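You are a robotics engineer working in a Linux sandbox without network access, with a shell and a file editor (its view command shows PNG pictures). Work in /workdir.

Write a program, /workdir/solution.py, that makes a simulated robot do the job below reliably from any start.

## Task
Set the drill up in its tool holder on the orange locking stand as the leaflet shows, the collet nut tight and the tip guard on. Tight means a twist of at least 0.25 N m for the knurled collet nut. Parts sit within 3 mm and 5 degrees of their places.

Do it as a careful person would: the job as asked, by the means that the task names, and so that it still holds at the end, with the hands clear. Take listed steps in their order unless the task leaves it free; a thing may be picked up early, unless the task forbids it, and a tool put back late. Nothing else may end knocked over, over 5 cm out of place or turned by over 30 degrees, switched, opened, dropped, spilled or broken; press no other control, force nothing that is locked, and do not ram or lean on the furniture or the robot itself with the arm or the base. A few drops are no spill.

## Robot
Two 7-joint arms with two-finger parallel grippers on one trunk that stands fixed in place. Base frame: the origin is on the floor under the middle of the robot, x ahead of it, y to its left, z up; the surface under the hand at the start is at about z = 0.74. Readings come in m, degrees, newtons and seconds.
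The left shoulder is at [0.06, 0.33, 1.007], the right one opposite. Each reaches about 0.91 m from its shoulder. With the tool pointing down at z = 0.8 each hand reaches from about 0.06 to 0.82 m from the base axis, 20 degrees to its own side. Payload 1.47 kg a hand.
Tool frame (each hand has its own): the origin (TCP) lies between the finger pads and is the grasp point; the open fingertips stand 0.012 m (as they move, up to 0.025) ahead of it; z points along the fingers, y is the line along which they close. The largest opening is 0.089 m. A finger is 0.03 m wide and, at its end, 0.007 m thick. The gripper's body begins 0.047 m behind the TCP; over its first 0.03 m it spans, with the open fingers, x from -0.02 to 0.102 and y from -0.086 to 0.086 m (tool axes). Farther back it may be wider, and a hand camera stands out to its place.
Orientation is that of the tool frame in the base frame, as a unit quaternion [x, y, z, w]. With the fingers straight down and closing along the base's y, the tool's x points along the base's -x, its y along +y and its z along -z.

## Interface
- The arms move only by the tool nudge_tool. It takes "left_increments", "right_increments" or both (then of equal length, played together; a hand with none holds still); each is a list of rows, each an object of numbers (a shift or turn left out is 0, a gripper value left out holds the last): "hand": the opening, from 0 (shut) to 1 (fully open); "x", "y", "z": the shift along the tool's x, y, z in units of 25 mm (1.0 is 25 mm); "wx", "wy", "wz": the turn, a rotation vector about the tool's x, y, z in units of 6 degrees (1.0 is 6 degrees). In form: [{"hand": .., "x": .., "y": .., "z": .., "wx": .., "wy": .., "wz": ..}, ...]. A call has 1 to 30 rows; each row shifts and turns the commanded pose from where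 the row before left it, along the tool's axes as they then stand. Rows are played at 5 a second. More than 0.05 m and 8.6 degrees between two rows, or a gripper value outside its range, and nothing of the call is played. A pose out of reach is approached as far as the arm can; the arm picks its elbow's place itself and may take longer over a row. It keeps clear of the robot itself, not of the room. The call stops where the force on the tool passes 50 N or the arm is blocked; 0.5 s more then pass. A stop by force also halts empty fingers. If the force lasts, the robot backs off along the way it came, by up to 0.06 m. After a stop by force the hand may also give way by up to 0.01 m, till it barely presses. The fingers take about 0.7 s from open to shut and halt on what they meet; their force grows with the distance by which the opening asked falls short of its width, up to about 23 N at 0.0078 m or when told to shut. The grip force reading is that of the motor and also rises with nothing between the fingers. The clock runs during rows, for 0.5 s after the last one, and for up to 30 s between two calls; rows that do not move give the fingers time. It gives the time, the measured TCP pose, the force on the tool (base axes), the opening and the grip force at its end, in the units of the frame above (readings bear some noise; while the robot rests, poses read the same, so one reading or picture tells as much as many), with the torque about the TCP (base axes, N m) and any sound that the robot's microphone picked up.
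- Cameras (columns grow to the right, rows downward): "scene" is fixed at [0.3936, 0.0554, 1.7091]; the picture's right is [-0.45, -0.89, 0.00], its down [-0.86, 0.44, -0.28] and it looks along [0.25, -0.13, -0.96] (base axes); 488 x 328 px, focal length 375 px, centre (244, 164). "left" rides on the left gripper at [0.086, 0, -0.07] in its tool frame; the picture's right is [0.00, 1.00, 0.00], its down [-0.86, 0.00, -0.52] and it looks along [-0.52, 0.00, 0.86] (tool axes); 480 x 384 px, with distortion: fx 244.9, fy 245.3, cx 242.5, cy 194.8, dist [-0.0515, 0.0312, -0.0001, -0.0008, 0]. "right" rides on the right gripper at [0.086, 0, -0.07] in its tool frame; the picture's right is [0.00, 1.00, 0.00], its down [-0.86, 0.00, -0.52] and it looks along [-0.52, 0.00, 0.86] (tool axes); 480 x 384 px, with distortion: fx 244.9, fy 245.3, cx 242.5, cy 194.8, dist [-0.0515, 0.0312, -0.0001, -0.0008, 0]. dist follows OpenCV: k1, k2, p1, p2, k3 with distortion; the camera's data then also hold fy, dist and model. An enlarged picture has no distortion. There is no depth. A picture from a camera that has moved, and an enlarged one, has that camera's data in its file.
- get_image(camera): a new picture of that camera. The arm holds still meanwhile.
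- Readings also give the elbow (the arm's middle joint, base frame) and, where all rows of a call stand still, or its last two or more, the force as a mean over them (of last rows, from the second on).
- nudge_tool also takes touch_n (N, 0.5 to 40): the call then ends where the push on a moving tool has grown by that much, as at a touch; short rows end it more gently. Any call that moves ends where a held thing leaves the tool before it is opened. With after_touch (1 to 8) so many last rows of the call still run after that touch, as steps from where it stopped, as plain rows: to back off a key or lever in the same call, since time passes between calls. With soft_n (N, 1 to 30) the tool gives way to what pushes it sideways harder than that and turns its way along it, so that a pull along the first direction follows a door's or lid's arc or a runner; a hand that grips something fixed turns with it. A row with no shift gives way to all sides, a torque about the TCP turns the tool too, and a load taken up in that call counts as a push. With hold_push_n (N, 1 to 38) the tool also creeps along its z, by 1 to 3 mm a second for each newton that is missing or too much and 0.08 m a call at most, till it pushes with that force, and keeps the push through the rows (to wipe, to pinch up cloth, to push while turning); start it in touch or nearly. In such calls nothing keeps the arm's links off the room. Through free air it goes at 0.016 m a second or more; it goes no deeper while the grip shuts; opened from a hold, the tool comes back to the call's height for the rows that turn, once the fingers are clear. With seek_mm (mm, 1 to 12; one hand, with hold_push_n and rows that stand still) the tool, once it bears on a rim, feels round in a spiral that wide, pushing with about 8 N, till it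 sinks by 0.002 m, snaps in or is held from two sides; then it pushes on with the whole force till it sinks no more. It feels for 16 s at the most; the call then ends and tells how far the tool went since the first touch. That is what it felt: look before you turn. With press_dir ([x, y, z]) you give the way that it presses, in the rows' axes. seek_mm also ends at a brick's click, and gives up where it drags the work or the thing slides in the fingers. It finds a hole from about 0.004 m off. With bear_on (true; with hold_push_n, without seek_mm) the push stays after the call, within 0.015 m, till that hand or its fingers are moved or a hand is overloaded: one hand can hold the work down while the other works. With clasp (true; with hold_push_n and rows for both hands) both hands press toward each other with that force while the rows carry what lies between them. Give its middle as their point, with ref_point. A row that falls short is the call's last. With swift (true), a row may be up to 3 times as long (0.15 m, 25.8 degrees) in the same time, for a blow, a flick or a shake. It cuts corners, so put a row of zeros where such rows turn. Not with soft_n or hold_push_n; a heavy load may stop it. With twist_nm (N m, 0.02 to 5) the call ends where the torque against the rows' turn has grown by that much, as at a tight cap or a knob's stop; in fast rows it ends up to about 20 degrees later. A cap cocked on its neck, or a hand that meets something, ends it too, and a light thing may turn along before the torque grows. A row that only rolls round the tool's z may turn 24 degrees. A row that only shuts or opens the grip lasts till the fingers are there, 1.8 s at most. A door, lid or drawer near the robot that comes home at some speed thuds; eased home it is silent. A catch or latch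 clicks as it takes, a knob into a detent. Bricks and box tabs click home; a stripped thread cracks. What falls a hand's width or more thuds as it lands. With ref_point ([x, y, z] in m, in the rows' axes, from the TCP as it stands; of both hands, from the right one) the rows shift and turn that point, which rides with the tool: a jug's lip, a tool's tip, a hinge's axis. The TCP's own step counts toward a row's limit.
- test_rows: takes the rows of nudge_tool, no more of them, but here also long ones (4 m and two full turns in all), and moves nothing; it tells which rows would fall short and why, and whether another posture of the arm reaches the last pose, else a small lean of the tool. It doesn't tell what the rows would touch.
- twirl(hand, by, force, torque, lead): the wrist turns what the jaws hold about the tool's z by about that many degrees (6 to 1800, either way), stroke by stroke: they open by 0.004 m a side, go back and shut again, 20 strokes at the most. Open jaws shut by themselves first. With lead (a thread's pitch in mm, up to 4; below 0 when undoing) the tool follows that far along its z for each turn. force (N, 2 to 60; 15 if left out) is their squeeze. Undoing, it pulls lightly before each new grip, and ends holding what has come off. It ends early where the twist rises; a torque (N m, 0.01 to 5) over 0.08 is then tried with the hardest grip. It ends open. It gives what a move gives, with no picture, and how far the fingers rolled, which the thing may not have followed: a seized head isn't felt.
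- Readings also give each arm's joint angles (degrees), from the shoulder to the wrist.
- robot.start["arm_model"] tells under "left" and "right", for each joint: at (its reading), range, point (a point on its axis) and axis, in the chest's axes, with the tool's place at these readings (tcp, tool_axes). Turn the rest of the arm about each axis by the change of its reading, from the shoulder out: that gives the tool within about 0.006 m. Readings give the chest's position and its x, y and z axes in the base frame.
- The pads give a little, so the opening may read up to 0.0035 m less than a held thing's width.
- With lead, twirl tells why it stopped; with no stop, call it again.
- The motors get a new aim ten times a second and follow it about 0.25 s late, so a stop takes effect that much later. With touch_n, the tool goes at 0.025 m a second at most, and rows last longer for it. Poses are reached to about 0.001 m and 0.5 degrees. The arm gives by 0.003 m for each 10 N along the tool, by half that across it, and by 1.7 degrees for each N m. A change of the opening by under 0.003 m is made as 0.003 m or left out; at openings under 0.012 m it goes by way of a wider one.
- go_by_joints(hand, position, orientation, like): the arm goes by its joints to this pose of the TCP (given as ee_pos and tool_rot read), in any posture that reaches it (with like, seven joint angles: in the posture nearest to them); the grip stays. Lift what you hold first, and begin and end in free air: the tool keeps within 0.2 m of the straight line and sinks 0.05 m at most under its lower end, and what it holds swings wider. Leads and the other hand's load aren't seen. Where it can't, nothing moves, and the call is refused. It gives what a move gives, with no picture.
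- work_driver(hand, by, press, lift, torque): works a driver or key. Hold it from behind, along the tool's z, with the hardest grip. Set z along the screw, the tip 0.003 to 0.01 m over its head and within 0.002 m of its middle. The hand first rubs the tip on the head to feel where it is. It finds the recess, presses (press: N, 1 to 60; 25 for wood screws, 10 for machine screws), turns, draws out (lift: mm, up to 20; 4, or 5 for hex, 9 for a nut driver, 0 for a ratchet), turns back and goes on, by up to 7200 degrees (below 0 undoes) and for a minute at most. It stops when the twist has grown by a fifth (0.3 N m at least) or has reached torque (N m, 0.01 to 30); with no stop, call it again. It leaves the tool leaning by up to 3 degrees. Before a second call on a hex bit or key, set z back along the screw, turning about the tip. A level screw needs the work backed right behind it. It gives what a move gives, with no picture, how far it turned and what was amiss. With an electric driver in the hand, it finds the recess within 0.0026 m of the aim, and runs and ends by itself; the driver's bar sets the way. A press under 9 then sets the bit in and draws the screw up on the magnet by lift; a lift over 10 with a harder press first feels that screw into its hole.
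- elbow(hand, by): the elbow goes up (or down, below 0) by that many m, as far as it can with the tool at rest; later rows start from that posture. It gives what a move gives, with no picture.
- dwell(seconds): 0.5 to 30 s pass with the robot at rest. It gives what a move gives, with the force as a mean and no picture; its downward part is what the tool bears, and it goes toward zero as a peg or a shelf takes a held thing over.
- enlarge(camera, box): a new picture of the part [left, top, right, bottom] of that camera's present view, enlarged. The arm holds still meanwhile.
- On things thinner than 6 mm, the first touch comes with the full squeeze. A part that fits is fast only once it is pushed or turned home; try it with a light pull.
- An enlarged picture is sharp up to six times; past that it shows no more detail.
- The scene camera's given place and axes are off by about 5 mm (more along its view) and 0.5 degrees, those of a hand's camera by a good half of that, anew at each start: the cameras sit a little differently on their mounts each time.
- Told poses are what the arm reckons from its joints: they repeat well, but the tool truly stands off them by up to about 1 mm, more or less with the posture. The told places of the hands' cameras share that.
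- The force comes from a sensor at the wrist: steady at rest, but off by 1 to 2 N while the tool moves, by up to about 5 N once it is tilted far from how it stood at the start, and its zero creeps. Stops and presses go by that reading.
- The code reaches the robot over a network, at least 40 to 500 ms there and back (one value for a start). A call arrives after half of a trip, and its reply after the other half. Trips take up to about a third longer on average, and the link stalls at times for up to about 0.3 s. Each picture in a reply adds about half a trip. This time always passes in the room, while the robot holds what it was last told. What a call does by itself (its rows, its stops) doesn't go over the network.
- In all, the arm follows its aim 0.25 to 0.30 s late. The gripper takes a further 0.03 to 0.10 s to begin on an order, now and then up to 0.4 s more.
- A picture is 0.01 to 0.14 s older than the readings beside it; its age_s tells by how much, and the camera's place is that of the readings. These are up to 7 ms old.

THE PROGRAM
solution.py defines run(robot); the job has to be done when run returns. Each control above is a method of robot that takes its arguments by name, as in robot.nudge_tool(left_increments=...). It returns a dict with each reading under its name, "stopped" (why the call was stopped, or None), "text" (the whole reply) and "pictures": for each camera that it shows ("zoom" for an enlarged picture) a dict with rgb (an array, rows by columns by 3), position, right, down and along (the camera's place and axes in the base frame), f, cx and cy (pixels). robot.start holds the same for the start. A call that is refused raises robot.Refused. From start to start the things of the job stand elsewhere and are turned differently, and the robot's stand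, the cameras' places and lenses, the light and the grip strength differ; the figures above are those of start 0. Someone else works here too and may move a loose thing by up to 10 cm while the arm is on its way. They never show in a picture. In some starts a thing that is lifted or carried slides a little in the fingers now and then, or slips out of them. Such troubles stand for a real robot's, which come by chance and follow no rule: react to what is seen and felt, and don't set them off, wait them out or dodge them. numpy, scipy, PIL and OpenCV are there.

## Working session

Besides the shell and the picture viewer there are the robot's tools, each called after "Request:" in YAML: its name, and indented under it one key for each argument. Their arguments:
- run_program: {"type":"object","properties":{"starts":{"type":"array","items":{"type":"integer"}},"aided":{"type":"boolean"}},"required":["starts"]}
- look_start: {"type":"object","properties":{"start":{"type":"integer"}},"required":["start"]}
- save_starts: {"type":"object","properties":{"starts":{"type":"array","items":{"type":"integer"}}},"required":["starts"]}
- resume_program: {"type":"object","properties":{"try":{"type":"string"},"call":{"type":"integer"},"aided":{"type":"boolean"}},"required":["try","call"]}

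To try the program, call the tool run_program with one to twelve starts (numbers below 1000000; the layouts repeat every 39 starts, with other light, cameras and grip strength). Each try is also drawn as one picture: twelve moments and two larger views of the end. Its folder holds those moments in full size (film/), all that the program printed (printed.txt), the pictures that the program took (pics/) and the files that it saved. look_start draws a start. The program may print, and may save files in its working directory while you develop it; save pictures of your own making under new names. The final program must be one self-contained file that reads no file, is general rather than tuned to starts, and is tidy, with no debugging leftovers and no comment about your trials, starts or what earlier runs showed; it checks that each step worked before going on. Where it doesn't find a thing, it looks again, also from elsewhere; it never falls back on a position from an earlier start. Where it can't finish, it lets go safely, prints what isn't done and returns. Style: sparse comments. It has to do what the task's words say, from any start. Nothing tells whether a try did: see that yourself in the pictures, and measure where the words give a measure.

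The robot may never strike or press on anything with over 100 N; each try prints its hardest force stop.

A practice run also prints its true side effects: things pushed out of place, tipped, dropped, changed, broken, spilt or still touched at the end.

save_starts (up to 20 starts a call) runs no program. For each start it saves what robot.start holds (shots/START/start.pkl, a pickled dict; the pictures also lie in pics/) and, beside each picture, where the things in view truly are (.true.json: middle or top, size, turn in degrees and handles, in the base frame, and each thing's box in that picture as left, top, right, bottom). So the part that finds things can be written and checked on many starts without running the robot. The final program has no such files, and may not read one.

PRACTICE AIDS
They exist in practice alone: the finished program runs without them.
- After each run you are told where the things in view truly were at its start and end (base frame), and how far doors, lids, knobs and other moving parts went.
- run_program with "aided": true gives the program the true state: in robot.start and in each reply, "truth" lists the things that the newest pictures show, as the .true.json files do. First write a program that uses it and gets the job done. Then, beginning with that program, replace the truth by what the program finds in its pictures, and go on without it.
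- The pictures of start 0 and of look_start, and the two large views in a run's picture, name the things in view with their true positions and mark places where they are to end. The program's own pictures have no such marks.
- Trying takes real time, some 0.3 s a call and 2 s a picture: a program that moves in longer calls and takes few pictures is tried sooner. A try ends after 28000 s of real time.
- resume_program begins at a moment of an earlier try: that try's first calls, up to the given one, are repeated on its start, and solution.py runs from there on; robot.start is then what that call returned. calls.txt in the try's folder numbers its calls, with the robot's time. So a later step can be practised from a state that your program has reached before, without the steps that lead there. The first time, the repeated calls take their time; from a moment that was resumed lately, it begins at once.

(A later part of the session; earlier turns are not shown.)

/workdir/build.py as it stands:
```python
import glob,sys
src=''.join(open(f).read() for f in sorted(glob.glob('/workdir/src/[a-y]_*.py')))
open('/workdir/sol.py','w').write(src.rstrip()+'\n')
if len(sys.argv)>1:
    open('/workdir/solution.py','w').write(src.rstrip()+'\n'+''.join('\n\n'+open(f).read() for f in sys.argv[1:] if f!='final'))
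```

```bash
cd /workdir && cat src/f_job.py
```

```text
# ---------------------------------------------------------------- the job

ON_TABLE = shift(TABLE * Z)
FIXTURES = {"leaflet": (LEAFLET, ON_TABLE @ turn(Y, 27), range(-45, 46, 5)),
            "orange stand": (STAND, ON_TABLE, range(0, 180, 15)),
            "blue stand": (OTHER_STAND, ON_TABLE, range(0, 180, 30)),
            "drill rack": (RACK, ON_TABLE, range(0, 360, 15))}
WORK_AREA = ((290, 930), (-600, 600))
LOOKOUTS = ((600, 190, 1220, 25), (470, 130, 1200, 20), (620, 360, 1200, 25), (400, 330, 1150, 10))
SURE = 0.25


def lying(shape):
    return shift((TABLE + (21.5 if shape is HOLDER else shape.high[0])) * Z) @ turn(Y, 90) @ turn(Z, 90)


def rests(shape):
    """The ways a part can lie on the table, the usual one first, each with the turns that differ."""
    upright = (ON_TABLE, [0])
    inverted = (shift((TABLE + shape.high[2]) * Z) @ turn(X, 180), [0])
    on_side = (lying(shape), range(0, 360, 12 if shape.radius > 40 else 24))
    return {HOLDER: [on_side], DRILL: [on_side], RING: [upright]}.get(shape, [upright, on_side, inverted])


def centred(held, grip):
    """A part's pose in the tool frame once the pads have squared it up."""
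    axis = held[:3, 2]
    pivot = held[:3, 3] + axis * (axis @ (grip - held[:3, 3]))
    squared = turn_about(pivot, unit(np.cross(Y, axis)), np.degrees(np.arcsin(axis[1])))
    return shift(-pivot * Y) @ squared @ held


class Job:
    def __init__(self, robot):
        self.robot = robot
        readings = dict(robot.start)
        self.arms = [Arm(robot, hand, readings) for hand in HANDS]
        self.things = {}   # fixtures and loose parts, by name
        self.seated = {}   # height over the table of each part that is in place
        self.banned = []   # grasps that failed

    # ---- what is where

    def seat(self, height):
        return self.things["orange stand"].pose @ shift(height * Z)

    def assembly(self):
        return [Thing(part.shape, self.seat(height)) for part, height in self.seated.items()]

    def others(self, *names):
        return [thing for name, thing in self.things.items() if name not in names] + self.assembly()

    def loose(self):
        return [part for part in PARTS if part not in self.seated and all(arm.part is not part for arm in self.arms)]

    def find(self, name, shape, ways, views, region):
        """Searches the views for a thing; each find is checked against all views."""
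        others, best = self.others(name), (SURE, None)
        for rest, spins in ways:
            for view in views:
                thing, sureness = search(shape, rest, spins, view, others, region)
                if thing and sureness > SURE / 2:
                    sureness += sum(refine(thing, v, others, 7)[1] for v in views if v is not view) / 3
                    best = max(best, (sureness, thing), key=lambda option: option[0])
            if best[0] > 2 * SURE:
                break
        if best[1]:
            self.things[name] = best[1]

    def recheck(self, name, views, span=7):
        """Corrects a known thing's place from the views; forgets a loose part that is plainly gone."""
        thing, others = self.things[name], self.others(name)
        visible, view = max(((colour_match(thing, view, others)[1], view) for view in views), key=lambda v: v[0])
        if visible > 0.15:
            found, sureness = refine(thing, view, others, span)
            if sureness > SURE * min(1.0, visible / 0.6) ** 0.5:
                self.things[name] = found
                return True
        if visible > 0.7 and name not in FIXTURES:
            del self.things[name]
        return False

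    def missing(self):
        return [name for name in [*FIXTURES, *(part.name for part in self.loose())] if name not in self.things]

    def study(self, views, region=WORK_AREA):
        for name in list(self.things):
            self.recheck(name, views)
        for name, (shape, rest, spins) in FIXTURES.items():
            if name not in self.things:
                self.find(name, shape, [(rest, spins)], views, region)
        for part in sorted(self.loose(), key=lambda part: -part.shape.radius):
            if part.name not in self.things and part.shape is DRILL and "drill rack" in self.things:
                self.things[part.name] = Thing(DRILL, self.things["drill rack"].pose @ shift(4 * Z))
                if not self.recheck(part.name, views):
                    self.things.pop(part.name, None)
            if part.name not in self.things:
                self.find(part.name, part.shape, rests(part.shape), views, region)

    def lookout(self, arm, x, y, z, lean):
        tool = turn(Y, -lean) @ DOWNWARD
        return shift((x, y * arm.kinematics.side, z) - carry(tool, arm.lens)) @ tool

    def survey(self):
        """Looks the table over from above, from further places for as long as something is missing."""
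        for spot in LOOKOUTS:
            for arm in sorted(self.arms, key=lambda arm: arm.pose[1, 3] * arm.kinematics.side):
                self.travel(arm, self.lookout(arm, *spot))
                arm.grip(FULL_OPENING)
            self.study([arm.look_round() for arm in self.arms])
            if not self.missing():
                return

    # ---- getting about

    def parking(self, arm):
        return shift([350, 430 * arm.kinematics.side, 1070]) @ DOWNWARD

    def travel(self, arm, tool, like=None):
        if arm.miss(tool) < 3:
            return
        joints = arm.kinematics.easiest(tool)[0] if like is None else arm.kinematics.nearest(tool, like, 90)
        if joints is None:
            raise Trouble(f"the {arm.hand} arm cannot reach its goal")
        other = next(a for a in self.arms if a is not arm)
        homes = [arm.kinematics.easiest(pose)[0] for pose in (self.lookout(arm, *LOOKOUTS[1]), self.parking(arm))]
        for _ in range(3):
            way = next(route(arm, joints, self.others(), body(other, other.joints, other.opening)[0], homes), None)
            if way is None:
                break
            try:
                for posture in way:
                    arm.go(posture)
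                return
            except self.robot.Refused:
                arm.reach(shift(30 * Z) @ arm.pose, touch_n=5)
        raise Trouble(f"the {arm.hand} arm has no free way")

    def make_way_for(self, arm):
        for other in self.arms:
            if other is not arm:
                self.travel(other, self.parking(other))

    def lift(self, arm, heights=(110, 70, 40, 20)):
        for height in heights:
            if arm.kinematics.nearest(shift(height * Z) @ arm.pose, arm.joints) is not None:
                arm.reach(shift(height * Z) @ arm.pose, pace=12, tolerance=15)
                return

    def let_go(self, arm, opening):
        arm.part = None
        arm.grip(opening)
        arm.reach(arm.pose @ shift(-BACK_OFF * Z), pace=10, tolerance=15)

    # ---- taking a part

    def plan(self, part, goal, old=None):
        thing, others = self.things[part.name], self.others(part.name)
        if old:
            plan = plan_move([old.arm], part, [old.grasp], thing, goal, others, self.banned)
            if plan and plan.cost < old.cost + 1.5:
                return plan
        return plan_move(self.arms, part, grasps(part), thing, goal, others, self.banned)

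    def look_closely(self, arm, part):
        """Measures the part and its neighbours from nearby; tells whether the part was where expected."""
        thing = self.things[part.name]
        view = arm.look_at(carry(thing.pose, thing.shape.corners), margin=35)
        for name in [name for name in self.things if name not in (part.name, "leaflet")]:
            self.recheck(name, [view])
        found = self.recheck(part.name, [view], 9)
        if not found:
            self.things.pop(part.name, None)
        if self.missing():
            self.survey()
            return False
        return True

    def take(self, part, goal):
        """Picks the part up in a way that lets it be put at the goal; None if there is no such way."""
        plan, seen = None, False
        for _ in range(6):
            if part.name not in self.things:
                raise Trouble(f"the {part.name} is not to be seen")
            plan = self.plan(part, goal, plan)
            if plan is None:
                return None
            arm, pick = plan.arm, plan.pick
            hover = pick.tool @ shift(-BACK_OFF * Z)
            if seen and arm.miss(hover) < 25:
                break
            self.make_way_for(arm)
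            self.travel(arm, hover, pick.joints)
            arm.grip(pick.opening)
            seen = self.look_closely(arm, part)
        else:
            raise Trouble(f"the {part.name} could not be made out")
        self.banned.append(pick.tool)
        arm.grip(pick.opening)
        arm.reach(hover, tolerance=1.5)
        arm.reach(pick.tool @ shift(-20 * Z), pace=10, tolerance=1, touch_n=4)
        arm.reach(pick.tool, pace=5, tolerance=1, touch_n=4)
        arm.grip(0)
        if not -4 < arm.opening - part.width < 2.5:
            opening = arm.opening
            self.let_go(arm, pick.opening)
            raise Trouble(f"the fingers shut to {opening:.0f} mm on the {part.name}")
        self.banned.pop()
        held = inverse(arm.pose) @ self.things.pop(part.name).pose
        arm.part, arm.held = part, centred(held, (fingertip(part.width) - 10) * Z)
        self.lift(arm)
        return arm

    # ---- putting it down

    def measure_load(self, arm, view, others):
        """Finds how the part now sits between the pads."""
        tool, load = arm.pose, arm.load
        down = unit(-Z + tool[:3, 1] * tool[2, 1])
        grip = carry(tool, (fingertip(arm.part.width) - 10) * Z)
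        motions = [slide(down), slide(np.cross(down, tool[:3, 1])), swing(grip, tool[:3, 1])]
        motion, matched = fit_edges([load], [view], motions, [10, 2, 6], others, sigmas=[3, 0.3, 1])
        if matched > SURE:
            arm.held = inverse(tool) @ motion @ load.pose
        return matched > SURE

    def measure_stand(self, view, others):
        """Centres the stand's axis on what the view shows of it and of the parts in it."""
        stand = self.things["orange stand"]
        motions = [slide(X), slide(Y), swing(stand.middle, Z)]
        motion, matched = fit_edges([*self.assembly()[::-1], stand], [view], motions, [7, 7, 0], others, [9, 9, 1])
        if matched > SURE / 2:
            self.things["orange stand"] = stand.moved(motion)
        return matched > SURE / 2

    def station(self, arm, place, others):
        station = stations([arm], arm.part, place, arm.held, others).get(arm)
        if station is None:
            raise Trouble(f"the {arm.part.name} cannot be put down the way it is held")
        return station

    def free_place(self, part, rest):
        """Poses for a part on clear spots of the table in front of the robot."""
        spots = lattice(steps(400, 520, 30), steps(-300, 300, 40), [TABLE + 10])
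        gaps = clearance(spots, self.others(part.name), 140)
        spots = spots[np.argsort(np.abs(spots[:, 1]) / 20 - gaps)[:2]] * [1, 1, 0]
        if abs(rest[2, 2]) > 0.5:
            return Place((shift(spots)[:, None] @ rest @ SPINS[::3]).reshape(-1, 4, 4), 50)
        rolls = turn(Z, [0, 180]) if part.shape is HOLDER else SPINS[::3]
        return Place((shift(spots)[:, None, None] @ SPINS[::4, None] @ rest @ rolls).reshape(-1, 4, 4), 50)

    def set_down(self, arm, place):
        part = arm.part
        station = self.station(arm, place, self.others())
        self.travel(arm, shift(place.rise * Z) @ station.tool, station.joints)
        pose = station.tool @ arm.held
        self.measure_load(arm, arm.look_at(carry(arm.load.pose, part.shape.corners)), self.others())
        tool = pose @ inverse(arm.held)
        arm.reach(shift(15 * Z) @ tool, touch_n=5)
        arm.line(shift(-5 * Z) @ tool, pace=2, touch_n=3)
        self.things[part.name] = arm.load
        self.things[part.name].pose[2, 3] = pose[2, 3]
        self.let_go(arm, station.opening)

    def goal(self, part):
        top = max(thing.pose[2, 3] + thing.shape.high[2] for thing in [self.things["orange stand"], *self.assembly()])
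        spins = turn(Z, [0, 180]) if part.shape is HOLDER else SPINS
        return Place(self.seat(part.seat) @ spins, top - (TABLE + part.seat + part.shape.low[2]) + 25, part.fall)

    def aim(self, arm, spin):
        """Measures the held part and the stand in one view; gives the tool pose that seats the part."""
        part = arm.part
        seat = self.seat(part.seat)
        corners = np.vstack([carry(arm.load.pose, part.shape.corners), carry(seat, part.shape.corners),
                             carry(self.seat(77), lattice([-34, 34], [-34, 34], [0]))])
        view = arm.look_at(corners, margin=8)
        if not self.measure_load(arm, view, self.others()):
            raise Trouble(f"the {part.name} is not seen in the fingers")
        loose = [thing for name, thing in self.things.items() if name != "orange stand"]
        if not self.measure_stand(view, [arm.load, *loose]):
            raise Trouble("the stand is not seen from above it")
        return self.seat(part.seat) @ spin @ inverse(arm.held)

    def insert(self, arm):
        part, goal = arm.part, self.goal(arm.part)
        station = self.station(arm, goal, self.others())
        spin = inverse(self.seat(part.seat)) @ shift(-station.fall * Z) @ station.tool @ arm.held
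        self.travel(arm, shift((goal.rise - station.fall) * Z) @ station.tool, station.joints)
        mouth = goal.rise - 25
        for attempt in range(4):
            for height in (mouth + 20, mouth + 5, mouth + 5):
                tool = self.aim(arm, spin)
                if height < mouth + 10 and arm.miss(shift(height * Z) @ tool) < 1:
                    break
                arm.reach(shift((mouth + 5) * Z) @ tool, pace=5, tolerance=0.6, touch_n=5)
            station = self.station(arm, Place((tool @ arm.held)[None], 0, part.fall), self.others())
            if self.lower(arm, tool, mouth, station.fall, attempt):
                return self.let_go(arm, station.opening)
            arm.reach(shift((mouth + 8) * Z) @ tool, pace=5)
        raise Trouble(f"the {part.name} does not go in")

    def lower(self, arm, tool, mouth, fall, attempt):
        """Lowers the held part by touch; tells whether it went all the way."""
        def left():
            return arm.pose[2, 3] - tool[2, 3] - fall

        part, end = arm.part, fall or -3
        for height in steps(mouth - 4, end, 22):
            if arm.line(shift(height * Z) @ tool, pace=2.5, touch_n=part.push):
                break
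        if left() > 2.5 and part.shape is HOLDER:
            for twist in (3, -3, 6, -6):
                turned = turn_about(self.seat(0)[:3, 3], Z, twist) @ tool
                arm.reach(shift((left() + 2) * Z) @ turned, pace=2)
                arm.line(shift(end * Z) @ turned, pace=2, touch_n=part.push)
                if left() < 2.5:
                    break
        elif left() > 2.5 and attempt:
            arm.nudge([{}], hold_push_n=part.push + 2, seek_mm=3, press_dir=(-arm.pose[2, :3]).tolist())
        return left() < 2.5

    # ---- checking and tightening

    def height_of(self, arm, part):
        """How high the part sits on the stand's axis, or None if it is not seen there."""
        thing = Thing(part.shape, self.seat(self.seated.get(part, part.seat)))
        others = [other for other in self.others() if other.shape is not part.shape]
        corners = np.vstack([carry(thing.pose, part.shape.corners), carry(self.seat(77), STAND.corners * [1, 0.6, 0])])
        view = arm.look_at(corners, margin=10)
        loose = [other for name, other in self.things.items() if name != "orange stand"]
        self.measure_stand(view, loose if part in self.seated else [thing, *loose])
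        thing = Thing(part.shape, self.seat(self.seated.get(part, part.seat)))
        motion, matched = fit_edges([thing], [view], [slide(Z)], [12], others)
        thing = thing.moved(motion)
        return thing.pose[2, 3] - TABLE if matched > SURE and colour_match(thing, view, others)[0] > 0.3 else None

    def install(self, part):
        arm = self.take(part, self.goal(part))
        if arm is None:
            return self.rearrange(part)
        self.insert(arm)
        height = self.height_of(arm, part)
        if height is None or abs(height - part.seat) > 2.5:
            raise Trouble(f"the {part.name} is not in its place")
        self.seated[part] = part.seat

    def rearrange(self, part):
        """Moves a part that cannot go straight to its place to a clear spot, turned the right way if possible."""
        for rest in [rests(part.shape)[0][0], lying(part.shape)]:
            place = self.free_place(part, rest)
            arm = self.take(part, place)
            if arm:
                return self.set_down(arm, place)
        raise Trouble(f"the {part.name} cannot be grasped where it is")

    def tighten(self, nut):
        held = inverse(shift((5 + fingertip(nut.width)) * Z) @ DOWNWARD)
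        others = [thing for thing in self.others() if thing.shape is not NUT]
        options = stations(self.arms, nut, Place(self.seat(self.seated[nut]) @ SPINS, BACK_OFF), held, others)
        if not options:
            raise Trouble("no hand can reach the nut from above")
        arm = min(options, key=lambda arm: options[arm].cost)
        tool = options[arm].tool
        self.make_way_for(arm)
        self.travel(arm, shift(BACK_OFF * Z) @ tool, options[arm].joints)
        arm.grip(nut.width + 14)
        self.height_of(arm, nut)
        tool[:2, 3] = self.seat(0)[:2, 3]
        arm.reach(shift(20 * Z) @ tool, pace=10, tolerance=1, touch_n=4)
        arm.reach(tool, pace=5, tolerance=0.7, touch_n=4)
        for _ in range(5):
            reply = arm.call("twirl", hand=arm.hand, by=1800, force=15, torque=NUT_TORQUE, lead=NUT_LEAD)
            tight = "rose to the torque" in reply["text"]
            if tight or reply["stopped"]:
                break
        self.let_go(arm, nut.width + 20)
        height = self.height_of(arm, nut)
        self.seated[nut] = height or self.seated[nut]
        if not tight or height is None or abs(height - nut.seat + NUT_TRAVEL) > 2:
            raise Trouble("the nut is not tight")
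        self.seated[nut] = nut.seat - NUT_TRAVEL

    def recover(self):
        """Gets the hands free and clear, and looks again."""
        for arm in self.arms:
            if arm.part:
                self.lift(arm)
                self.set_down(arm, self.free_place(arm.part, rests(arm.part.shape)[0][0]))
            elif body_gap(body(arm, arm.joints, arm.opening), self.others())[0] < 25:
                arm.reach(arm.pose @ shift(-40 * Z), pace=10, tolerance=15)
        self.survey()

    def persist(self, step, done):
        troubled = False
        for _ in range(7):
            try:
                if troubled:
                    troubled = False
                    self.recover()
                if not done():
                    step()
                if done():
                    return True
            except (Trouble, self.robot.Refused) as trouble:
                print(f"{trouble}; trying again")
                troubled = True
        return False

    def work(self):
        """Does the steps in the leaflet's order; gives those that are not done."""
        tasks = [("find the stand", self.survey, lambda: "orange stand" in self.things)]
        for part in PARTS:
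            tasks.append((f"fit the {part.name}", lambda p=part: self.install(p), lambda p=part: p in self.seated))
            if part.shape is NUT:
                tasks.append(("tighten the nut", lambda p=part: self.tighten(p),
                              lambda p=part: self.seated[p] == p.seat - NUT_TRAVEL))
        for index, (_, step, done) in enumerate(tasks):
            self.banned = []
            if not self.persist(step, done):
                return [name for name, _, _ in tasks[index:]]
        return []

    def finish(self):
        for arm in self.arms:
            try:
                if arm.part:
                    self.recover()
                self.travel(arm, self.parking(arm))
            except (Trouble, self.robot.Refused) as trouble:
                print(trouble)


def run(robot):
    job = Job(robot)
    undone = job.work()
    job.finish()
    print("Not done: " + ", ".join(undone) if undone else "The drill is set up.")
```

```bash
cd /workdir && cat tl.py vw.py t_search.py t_plan.py mont.py; ls runs runs/011_start8 | head -100
```

```text
from sol import *
import sys,json,glob,pickle,time
from mont import mont
np.set_printoptions(precision=2,suppress=True,linewidth=170)
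def load(f): return pickle.load(open(f,'rb'))
CP=np.array([86.2,0,-69.8])
def tip(w): return -30+np.sqrt(55**2-(w/2-9)**2)
def tool(s,h):
    T=shift(np.array(s[h+'_ee_pos'])*1e3);T[:3,:3]=Rotation.from_quat(s[h+'_tool_rot']).as_matrix();return T
def pads_(w,a=14.65,L=37.5,r=3):
    t=tip(w);ph=np.radians(np.arange(0,91,30))
    q=np.c_[a-r+r*np.cos(ph),L/2-r+r*np.sin(ph)]
    o=np.vstack([q,q[::-1]*[-1,1],-q,q[::-1]*[1,-1],q[:1]])
    return Shape(marks=[[(x,s*w/2,t-L/2+z) for x,z in o] for s in(-1,1)])
def fingers_(w):
    t=tip(w)
    return Shape(boxes=mirrored(((-15.5,w/2,t-39),(15.5,w/2+7,t),DARK),((-8.5,w/2,t-46),(8.5,w/2+13.5,t-9),DARK),((-15,w/2,t-60),(15,w/2+17,t-40),DARK)))
def mkview(p,h,tint,cp=CP,blockers=()):
    T=tool(p['state'],h);C=shift(carry(T,cp));C[:3,:3]=Rotation.from_matrix(np.c_[p['right'],p['down'],p['along']]).as_matrix()
    return View(p,C,tint,blockers)
def draw(view,things,others=(),scale=2,gamma=1.5):
    im=cv2.resize((255*np.clip(view.rgb[...,::-1]/255,0,1)**(1/gamma)).astype('u1'),None,fx=scale,fy=scale,interpolation=cv2.INTER_CUBIC)
    o=Outline(things,view,others,[slide(X)])
    for u,v in (o.pixels+.5)*scale-.5: cv2.circle(im,(int(round(u)),int(round(v))),1 if scale>1 else 0,(0,255,255),-1)
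    return im
SH={'holder':HOLDER,'ring':RING,'collet':COLLET,'bit':DRILL,'guard':GUARD,'nut':NUT}
def truth(n):
    t=json.load(open(glob.glob(f'shots/{n}/pics/*scene*.true.json')[0]));out={}
    for x in t['things']:
        k=x['name'].split()[-1];c=np.array(x['centre'])*1e3
        if k=='holder': out[k]=Thing(HOLDER,shift([c[0],c[1],761.5])@turn(Z,x['yaw'])@turn(Y,90)@turn(Z,90)@shift([0,0,10]))
        elif k in SH: out[k]=Thing(SH[k],shift([c[0],c[1],744 if k=='bit' else 740]))
    d=out['bit'].pose[:3,3]*[1,1,0]+[0,0,740]
    out['rack']=Thing(RACK,shift(d));out['stand']=Thing(STAND,shift(d+[-60,175,0]));out['blue']=Thing(OTHER_STAND,shift(d+[-60,345,0]))
    return out
def calview(n,h):
    p=mosaic([load(f'runs/010_start{n}/sv_{h}_{i}{j}.pkl') for j in range(3) for i in range(2)])
    T=tool(p['state'],h);t=table_tint(p['rgb'])
    M,q=fit_edges([Thing(pads_(88.8),T)],[mkview(p,h,t)],[slide(T[:3,i]) for i in range(3)],[9,9,9])
    return mkview(p,h,t,CP-(inverse(T)@M@T)[:3,3],[Thing(fingers_(88.8),T)])
NS=(0,1,2,3,4,5,6,7,9,10,11,12)
from tl import *
import sol
def getview(run,n):
    d=load(f'runs/{run}/v{n:03d}.pkl')
    v=View(d['pic'],d['cam'],d['tint'],[Thing(fingers(d['opening']),d['tool'])])
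    th={k:Thing(getattr(sol,s),p) for k,(s,p) in d['things'].items()}
    for s,h in d['seated'].items(): th[s]=Thing(getattr(sol,s),th['orange stand'].pose@shift(h*Z))
    if d['held']: th['held']=Thing(getattr(sol,d['held'][0]),d['tool']@d['held'][1])
    return v,th,d
def plain(v,scale=1,gamma=1.5): return cv2.resize((255*np.clip(v.rgb[...,::-1]/255,0,1)**(1/gamma)).astype('u1'),None,fx=scale,fy=scale,interpolation=cv2.INTER_CUBIC)
if __name__=='__main__':
    run=sys.argv[1];ims=[];mode=sys.argv[2]
    for n in map(int,sys.argv[3:]):
        v,th,d=getview(run,n);sc=min(1.3,650/v.size[0])
        im=draw(v,list(th.values()),scale=sc) if th and mode=='o' else plain(v,sc)
        cv2.putText(im,f"{n} {d['stack'].split('>')[-1]}",(4,16),0,.55,(255,255,255),1);ims.append(im[:520])
    mont(ims,'v/vw.png',3)
from tl import *
UP=shift(TABLE*Z)
KINDS=[('leaflet',LEAFLET,UP@turn(Y,27),range(-45,46,5)),('stand',STAND,UP,range(0,180,15)),('blue',OTHER_STAND,UP,range(0,180,30)),('rack',RACK,UP,range(0,360,15)),
 ('holder',HOLDER,shift(761.5*Z)@turn(Y,90),range(0,360,12)),('nut',NUT,UP,[0]),('ring',RING,UP,[0]),('guard',GUARD,UP,[0]),('collet',COLLET,UP,[0])]
for n in map(int,sys.argv[1:]):
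    tr=truth(n);V={h:calview(n,h) for h in HANDS};known=[]
    line=f'{n}'
    for k,sh,rest,sp in KINDS:
        t0=time.time()
        r=[search(sh,rest,sp,V[h],known,((300,930),(-560,560))) for h in HANDS]
        th,q=max(r,key=lambda x:x[1])
        if th: known.append(th)
        line+=f'\n  {k:8s} %.1fs '%(time.time()-t0)
        for t,q in r:
            if t is None: line+=' | none';continue
            line+=f' | {q:.2f} '+(str((t.middle-tr[k].middle)[:2].round(1)) if k in tr else str(t.pose[:2,3].round()))+' %.1f'%np.degrees(np.arctan2(*(t.pose[1::-1,2] if k=='holder' else t.pose[1::-1,0])))
    print(line)
    mont([draw(V[h],known,scale=1)[:1000] for h in HANDS],f'v/det{n}.png',2)
from tl import *
class R: pass
LEAF={0:(867,-27,3.3)}
def world(n):
    tr=truth(n);r=R();r.start=load(f'shots/{n}/start.pkl');rd=dict(r.start)
    return tr,[Arm(r,h,rd) for h in HANDS]
key={'tool holder':'holder','marking ring':'ring','collet':'collet','drill':'bit','collet nut':'nut','tip guard':'guard'}
for n in map(int,sys.argv[1:]):
    tr,arms=world(n);out=f'{n}'
    for part in PARTS:
        t0=time.time();k=key[part.name];th=tr.pop(k)
        seat=tr['stand'].pose@shift(part.seat*Z)
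        targets=seat@(turn(Z,[0,180]) if k=='holder' else SPINS)
        p=plan_move(arms,part,th,targets,list(tr.values()),{'holder':100,'ring':55}.get(k,70),falls=np.arange(0,part.fall+1,2))
        if p is None: out+=f'\n  {k} NONE {time.time()-t0:.1f}s'
        else:
            T=p.pick.tool;H=inverse(th.pose)@T;tipp=carry(H,fingertip(part.width)*Z)
            out+=f'\n  {k:6s} {time.time()-t0:.1f}s cost {p.cost:.1f}/{p.pick.cost:.1f} {p.arm.hand[0]} lean {angle(H[:3,2],-Z)*np.sign(H[2,0]):.0f} tip z {tipp[2]:.1f} r {np.hypot(*tipp[:2]):.1f} yaw {np.degrees(np.arctan2(T[1,0],T[0,0])):.0f} ytilt {np.degrees(np.arcsin(T[2,1])):.0f} op {p.pick.opening-part.width:.0f} q {p.pick.joints.round().astype(int)}'
        tr[k]=Thing(part.shape,seat@shift(-6*Z*(k=='nut')))
    print(out,flush=True)
import sys, cv2, numpy as np
def mont(files, out, cols=2, scale=1.0, gain=1.0):
    ims=[cv2.imread(f) if isinstance(f,str) else f for f in files]
    ims=[cv2.resize(i,None,fx=scale,fy=scale,interpolation=cv2.INTER_CUBIC) for i in ims]
    h=max(i.shape[0] for i in ims); w=max(i.shape[1] for i in ims)
    rows=(len(ims)+cols-1)//cols
    M=np.zeros((rows*h,cols*w,3),np.uint8)
    for k,i in enumerate(ims):
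        i=np.clip(255*(i/255.)**(1/gain),0,255).astype(np.uint8)
        M[k//cols*h:k//cols*h+i.shape[0],k%cols*w:k%cols*w+i.shape[1]]=i
    cv2.imwrite(out,M)
if __name__=='__main__':
    mont(sys.argv[5:],sys.argv[1],int(sys.argv[2]),float(sys.argv[3]),float(sys.argv[4]))
runs:
001_start0
003_start0
004_start0
005_start0
006_start8
007_start8
008_start8
009_start8
010_start0
010_start1
010_start10
010_start11
010_start12
010_start2
010_start3
010_start4
010_start5
010_start6
010_start7
010_start9
011_start8

runs/011_start8:
calls.txt
film
film.png
log.txt
pics
printed.txt
solution.py
v001.pkl
v002.pkl
v003.pkl
v004.pkl
v005.pkl
v006.pkl
v007.pkl
v008.pkl
v009.pkl
v010.pkl
v011.pkl
v012.pkl
v013.pkl
v014.pkl
v015.pkl
v016.pkl
v017.pkl
v018.pkl
v019.pkl
v020.pkl
v021.pkl
v022.pkl
v023.pkl
v024.pkl
v025.pkl
v026.pkl
v027.pkl
v028.pkl
v029.pkl
v030.pkl
v031.pkl
v032.pkl
v033.pkl
v034.pkl
v035.pkl
v036.pkl
v037.pkl
v038.pkl
v039.pkl
v040.pkl
v041.pkl
v042.pkl
v043.pkl
v044.pkl
v045.pkl
v046.pkl
v047.pkl
v048.pkl
v049.pkl
v050.pkl
v051.pkl
v052.pkl
v053.pkl
v054.pkl
v055.pkl
v056.pkl
v057.pkl
v058.pkl
v059.pkl
v060.pkl
v061.pkl
v062.pkl
v063.pkl
v064.pkl
v065.pkl
v066.pkl
v067.pkl
v068.pkl
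v069.pkl
```

```bash
cd /workdir && export OMP_NUM_THREADS=1 OPENBLAS_NUM_THREADS=1 && python3 build.py && python3 vw.py 011_start8 o 5 8 10 13 35 38 && cp v/vw.png v/a.png && python3 vw.py 011_start8 o 40 42 45 48 51 53 && cp v/vw.png v/b.png; grep -E "VIEW" runs/011_start8/log.txt | cut -c1-110 | head -56
```

```text
[11 t11] VIEW 1 survey left lens [ 86.7  -0.6 -69.9]
[11 t11] VIEW 2 survey left lens [ 84.5  -1.6 -68.6]
[18 t13] VIEW 3 survey right lens [ 86.    0.5 -69.4]
[18 t13] VIEW 4 survey right lens [ 82.2  -3.4 -66.3]
[23 t50] VIEW 5 install>take>look_closely right lens [ 82.2  -3.4 -66.3]
[33 t68] VIEW 6 install>insert>aim right lens [ 82.2  -3.4 -66.3]
[39 t73] VIEW 7 install>insert>aim right lens [ 82.2  -3.4 -66.3]
[48 t88] VIEW 8 install>height_of right lens [ 82.2  -3.4 -66.3]
[53 t95] VIEW 9 install>take>look_closely right lens [ 82.2  -3.4 -66.3]
[65 t110] VIEW 10 install>insert>aim right lens [ 82.2  -3.4 -66.3]
[71 t116] VIEW 11 install>insert>aim right lens [ 82.2  -3.4 -66.3]
[75 t119] VIEW 12 install>insert>aim right lens [ 82.2  -3.4 -66.3]
[82 t128] VIEW 13 install>height_of right lens [ 82.2  -3.4 -66.3]
[89 t142] VIEW 14 install>take>look_closely left lens [ 84.5  -1.6 -68.6]
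[101 t152] VIEW 15 install>take>look_closely>survey left lens [ 84.5  -1.6 -68.6]
[108 t154] VIEW 16 install>take>look_closely>survey right lens [ 82.2  -3.4 -66.3]
[114 t174] VIEW 17 install>take>look_closely left lens [ 84.5  -1.6 -68.6]
[125 t181] VIEW 18 install>take>look_closely>survey left lens [ 84.5  -1.6 -68.6]
[132 t183] VIEW 19 install>take>look_closely>survey right lens [ 82.2  -3.4 -66.3]
[138 t202] VIEW 20 install>take>look_closely left lens [ 84.5  -1.6 -68.6]
[149 t210] VIEW 21 install>take>look_closely>survey left lens [ 84.5  -1.6 -68.6]
[156 t212] VIEW 22 install>take>look_closely>survey right lens [ 82.2  -3.4 -66.3]
[162 t232] VIEW 23 install>take>look_closely left lens [ 84.5  -1.6 -68.6]
[173 t240] VIEW 24 install>take>look_closely>survey left lens [ 84.5  -1.6 -68.6]
[180 t242] VIEW 25 install>take>look_closely>survey right lens [ 82.2  -3.4 -66.3]
[186 t260] VIEW 26 install>take>look_closely left lens [ 84.5  -1.6 -68.6]
[197 t267] VIEW 27 install>take>look_closely>survey left lens [ 84.5  -1.6 -68.6]
[204 t269] VIEW 28 install>take>look_closely>survey right lens [ 82.2  -3.4 -66.3]
[210 t286] VIEW 29 install>take>look_closely left lens [ 84.5  -1.6 -68.6]
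[221 t294] VIEW 30 install>take>look_closely>survey left lens [ 84.5  -1.6 -68.6]
[228 t296] VIEW 31 install>take>look_closely>survey right lens [ 82.2  -3.4 -66.3]
[239 t313] VIEW 32 recover>survey left lens [ 84.5  -1.6 -68.6]
[246 t315] VIEW 33 recover>survey right lens [ 82.2  -3.4 -66.3]
[251 t341] VIEW 34 install>take>look_closely right lens [ 82.2  -3.4 -66.3]
[259 t353] VIEW 35 install>insert>aim right lens [ 82.2  -3.4 -66.3]
[265 t360] VIEW 36 install>insert>aim right lens [ 82.2  -3.4 -66.3]
[270 t364] VIEW 37 install>insert>aim right lens [ 82.2  -3.4 -66.3]
[279 t374] VIEW 38 install>height_of right lens [ 82.2  -3.4 -66.3]
[283 t380] VIEW 39 install>take>look_closely right lens [ 82.2  -3.4 -66.3]
[291 t392] VIEW 40 install>insert>aim right lens [ 82.2  -3.4 -66.3]
[294 t395] VIEW 41 install>insert>aim right lens [ 82.2  -3.4 -66.3]
[301 t405] VIEW 42 install>height_of right lens [ 82.2  -3.4 -66.3]
[306 t411] VIEW 43 install>take>look_closely right lens [ 82.2  -3.4 -66.3]
[315 t424] VIEW 44 install>insert>aim right lens [ 82.2  -3.4 -66.3]
[321 t429] VIEW 45 install>insert>aim right lens [ 82.2  -3.4 -66.3]
[329 t442] VIEW 46 install>height_of right lens [ 82.2  -3.4 -66.3]
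[333 t447] VIEW 47 tighten>height_of right lens [ 82.2  -3.4 -66.3]
[342 t566] VIEW 48 tighten>height_of right lens [ 82.2  -3.4 -66.3]
[347 t574] VIEW 49 install>take>look_closely right lens [ 82.2  -3.4 -66.3]
[357 t588] VIEW 50 install>insert>aim right lens [ 82.2  -3.4 -66.3]
[363 t593] VIEW 51 install>insert>aim right lens [ 82.2  -3.4 -66.3]
[366 t596] VIEW 52 install>insert>aim right lens [ 82.2  -3.4 -66.3]
[373 t606] VIEW 53 install>height_of right lens [ 82.2  -3.4 -66.3]
[385 t617] VIEW 54 recover>survey left lens [ 84.5  -1.6 -68.6]
[392 t619] VIEW 55 recover>survey right lens [ 82.2  -3.4 -66.3]
[398 t635] VIEW 56 install>take>look_closely left lens [ 84.5  -1.6 -68.6]
```

View /workdir/v/a.png

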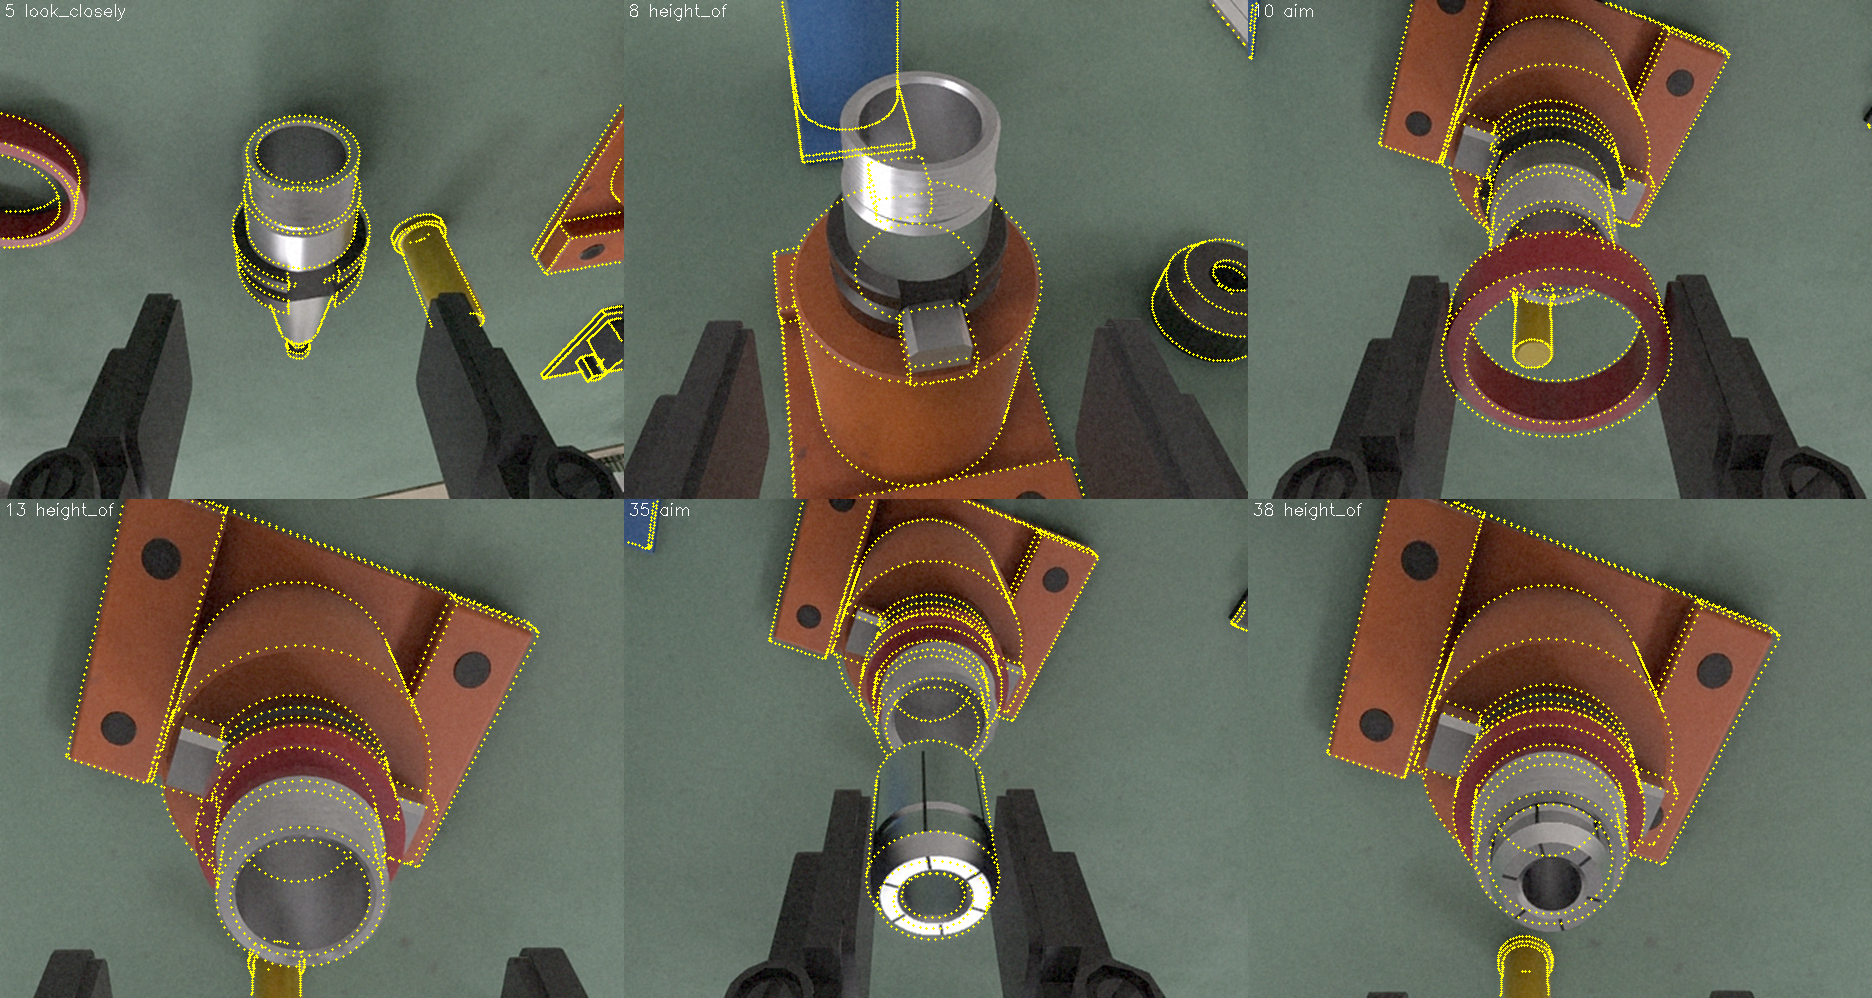

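View /workdir/v/b.png

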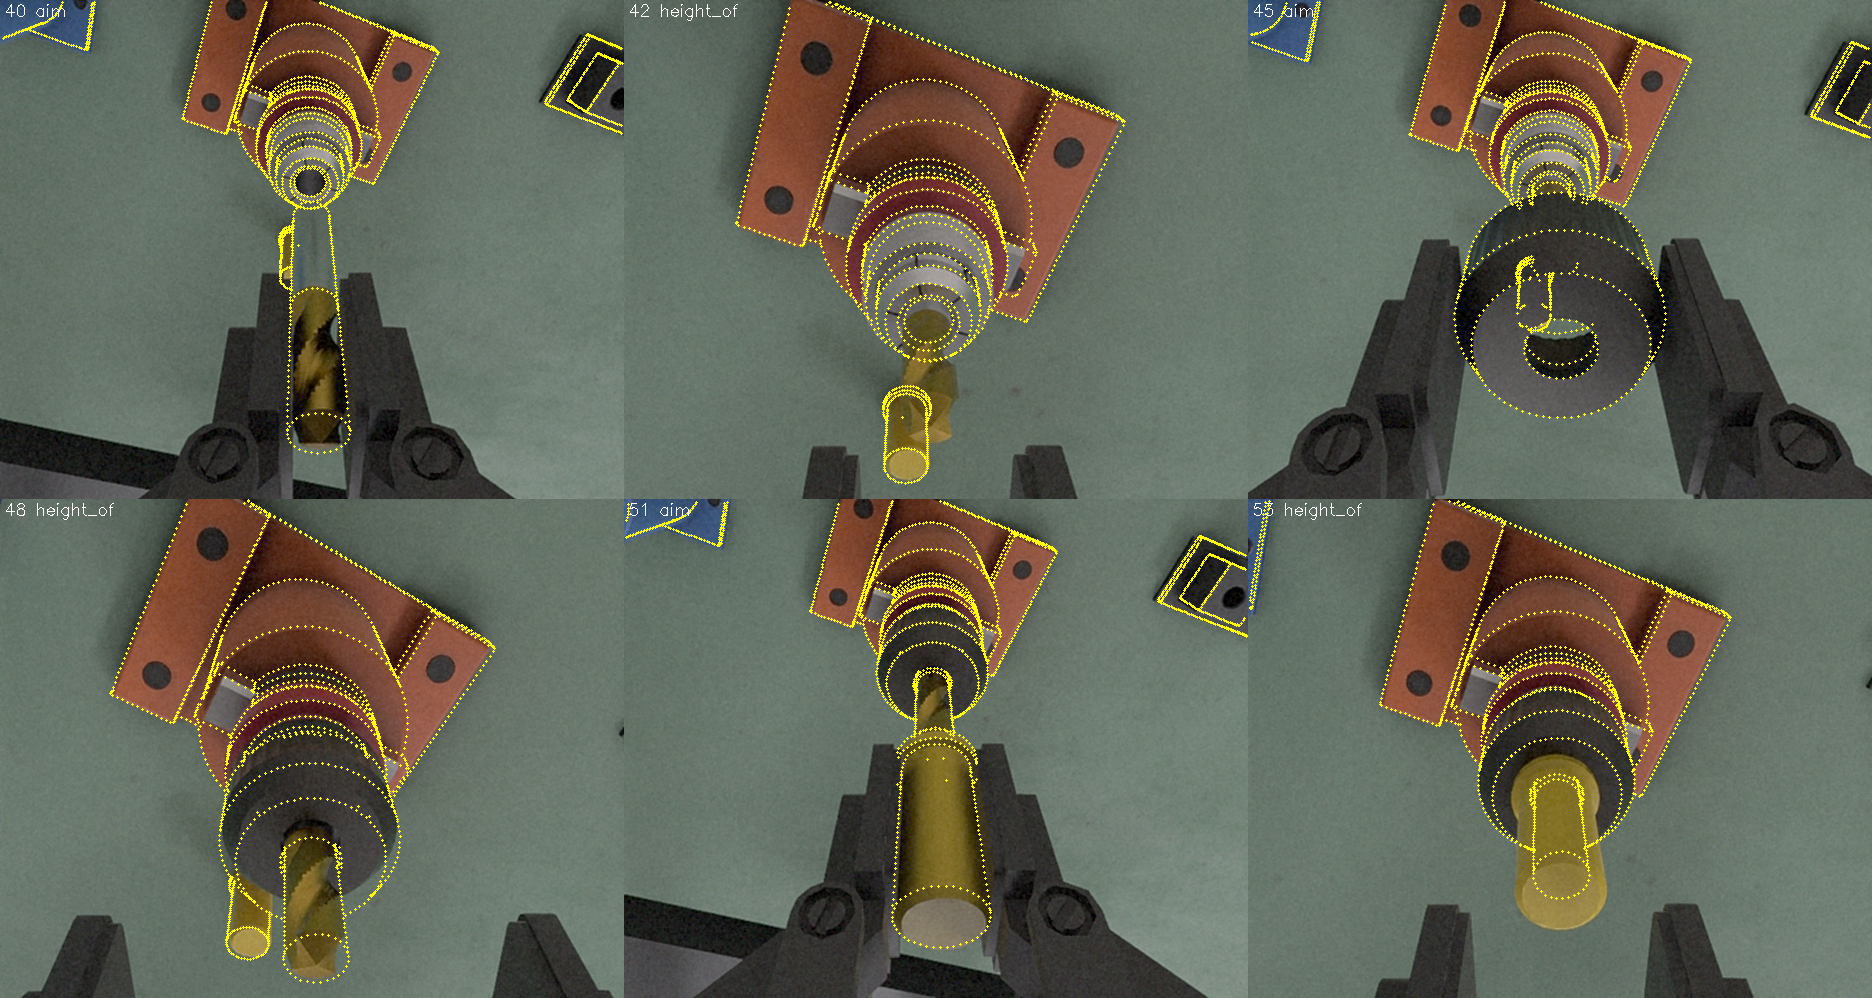

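```bash
cd /workdir && export OMP_NUM_THREADS=1 OPENBLAS_NUM_THREADS=1 && python3 vw.py 011_start8 p 34 35 39 40 49 53 && cp v/vw.png v/a.png; grep -E "^\[(37[0-9]|24[0-9]|25[0-1]) " runs/011_start8/log.txt | cut -c1-190 | head -60
```

```text
[246 t315] VIEW 33 recover>survey right lens [ 82.2  -3.4 -66.3]
[246 t315]     fit refine 33 STAND [627.  -99.9 783.5] d [-0.1  0.2  0. ] 0.0deg q0.61 
[246 t315]     fit refine 32 OTHER_STAND [629.9  69.4 779. ] d [ 0.2  0.  -0. ] 0.1deg q0.60 
[246 t315]     fit refine 33 RACK [ 687.2 -300.8  754. ] d [-0.   0.2  0. ] 0.0deg q0.35 
[246 t315]     fit refine 33 DRILL [ 687.6 -274.1  786.5] d [-0.   0.2  0. ] 0.0deg q0.37 TRUTH err [-2.4  0.9  0.5] tilt 0 est 0.0
[246 t315]     fit refine 33 NUT [749.2 -85.9 753. ] d [-0.1  0.1  0. ] 0.0deg q0.54 TRUTH err [-3.8  0.1  0. ] tilt 0 est 0.0
[246 t315]     fit refine 33 GUARD [ 515.6 -134.   764. ] d [-0.1  0.2  0. ] 0.0deg q0.57 TRUTH err [-2.4 -0.   0. ] tilt 0 est 0.0
[246 t315]     fit refine 32 COLLET [447.7 166.1 760. ] d [0.2 0.  0. ] 0.0deg q0.37 TRUTH err [0.7 0.1 0. ] tilt 0 est 0.0
[246 t315] PLAN collet right cost 9.2/1.0 lean 0 tip [ 0. -0. 24.] yaw 50 open 38 18.1s
[247 t337]   go_by l [ 349.1  430.3 1070.3] F [0.4, 0.4, 0.4] w88.8   
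[248 t338]   go_by r [447.5 166.4 848.5] F [-0.1, -0.4, -0.2] w88.8   
[249 t340]   nudge r [447.8 166.3 848.3] F [-0.4, -0.2, 0.0] w38.0   
[251 t341] VIEW 34 install>take>look_closely right lens [ 82.2  -3.4 -66.3]
[251 t341]     fit refine 34 COLLET [447. 165. 760.] d [-0.7 -1.1  0. ] 0.0deg q0.56 TRUTH err [ 0. -1.  0.] tilt 0 est 0.0
[251 t341] PLAN collet right cost 9.2/1.0 lean 0 tip [ 0. -0. 24.] yaw 50 open 38 0.1s
[370 t603]   nudge r [ 628.  -100.8  919.3] F [-0.5, -0.3, -0.1] w30.8   
[371 t605]   nudge r [ 626.5 -101.   978.8] F [-0.7, 0.0, -0.1] w30.8   
[373 t606] VIEW 53 install>height_of right lens [ 82.2  -3.4 -66.3]
[373 t606]     fit measure_stand 53 STAND [ 628.3 -101.1  783.5] d [-0.2  0.2  0. ] 0.2deg q0.55 
[373 t606]     fit height_of 53 GUARD [ 628.3 -101.1  907.7] d [ 0.   0.  -4.3] 0.0deg q0.58 TRUTH err [-1.7 -1.1 -4.3] tilt 0 est 0.0
[373 t606] HEIGHT_OF 143.68391509149785
[373 t606] TROUBLE install the tip guard is not in its place
[374 t608]   nudge l [ 350.1  430.  1109.8] F [-0.3, 0.1, 0.7] w88.8   
[375 t610]   nudge r [ 625.7 -100.6 1019.6] F [-0.3, -0.3, -0.2] w30.8   
[376 t612]   go_by r [ 554.  -192.3 1124.9] F [-0.3, -0.4, 0.5] w30.8   
[377 t614]   nudge r [ 553.6 -192.8 1124.8] F [-0.7, -0.3, 0.5] w88.4   
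[378 t616]   go_by l [ 552.3  187.7 1122.6] F [0.8, -0.7, 1.7] w88.8   
```

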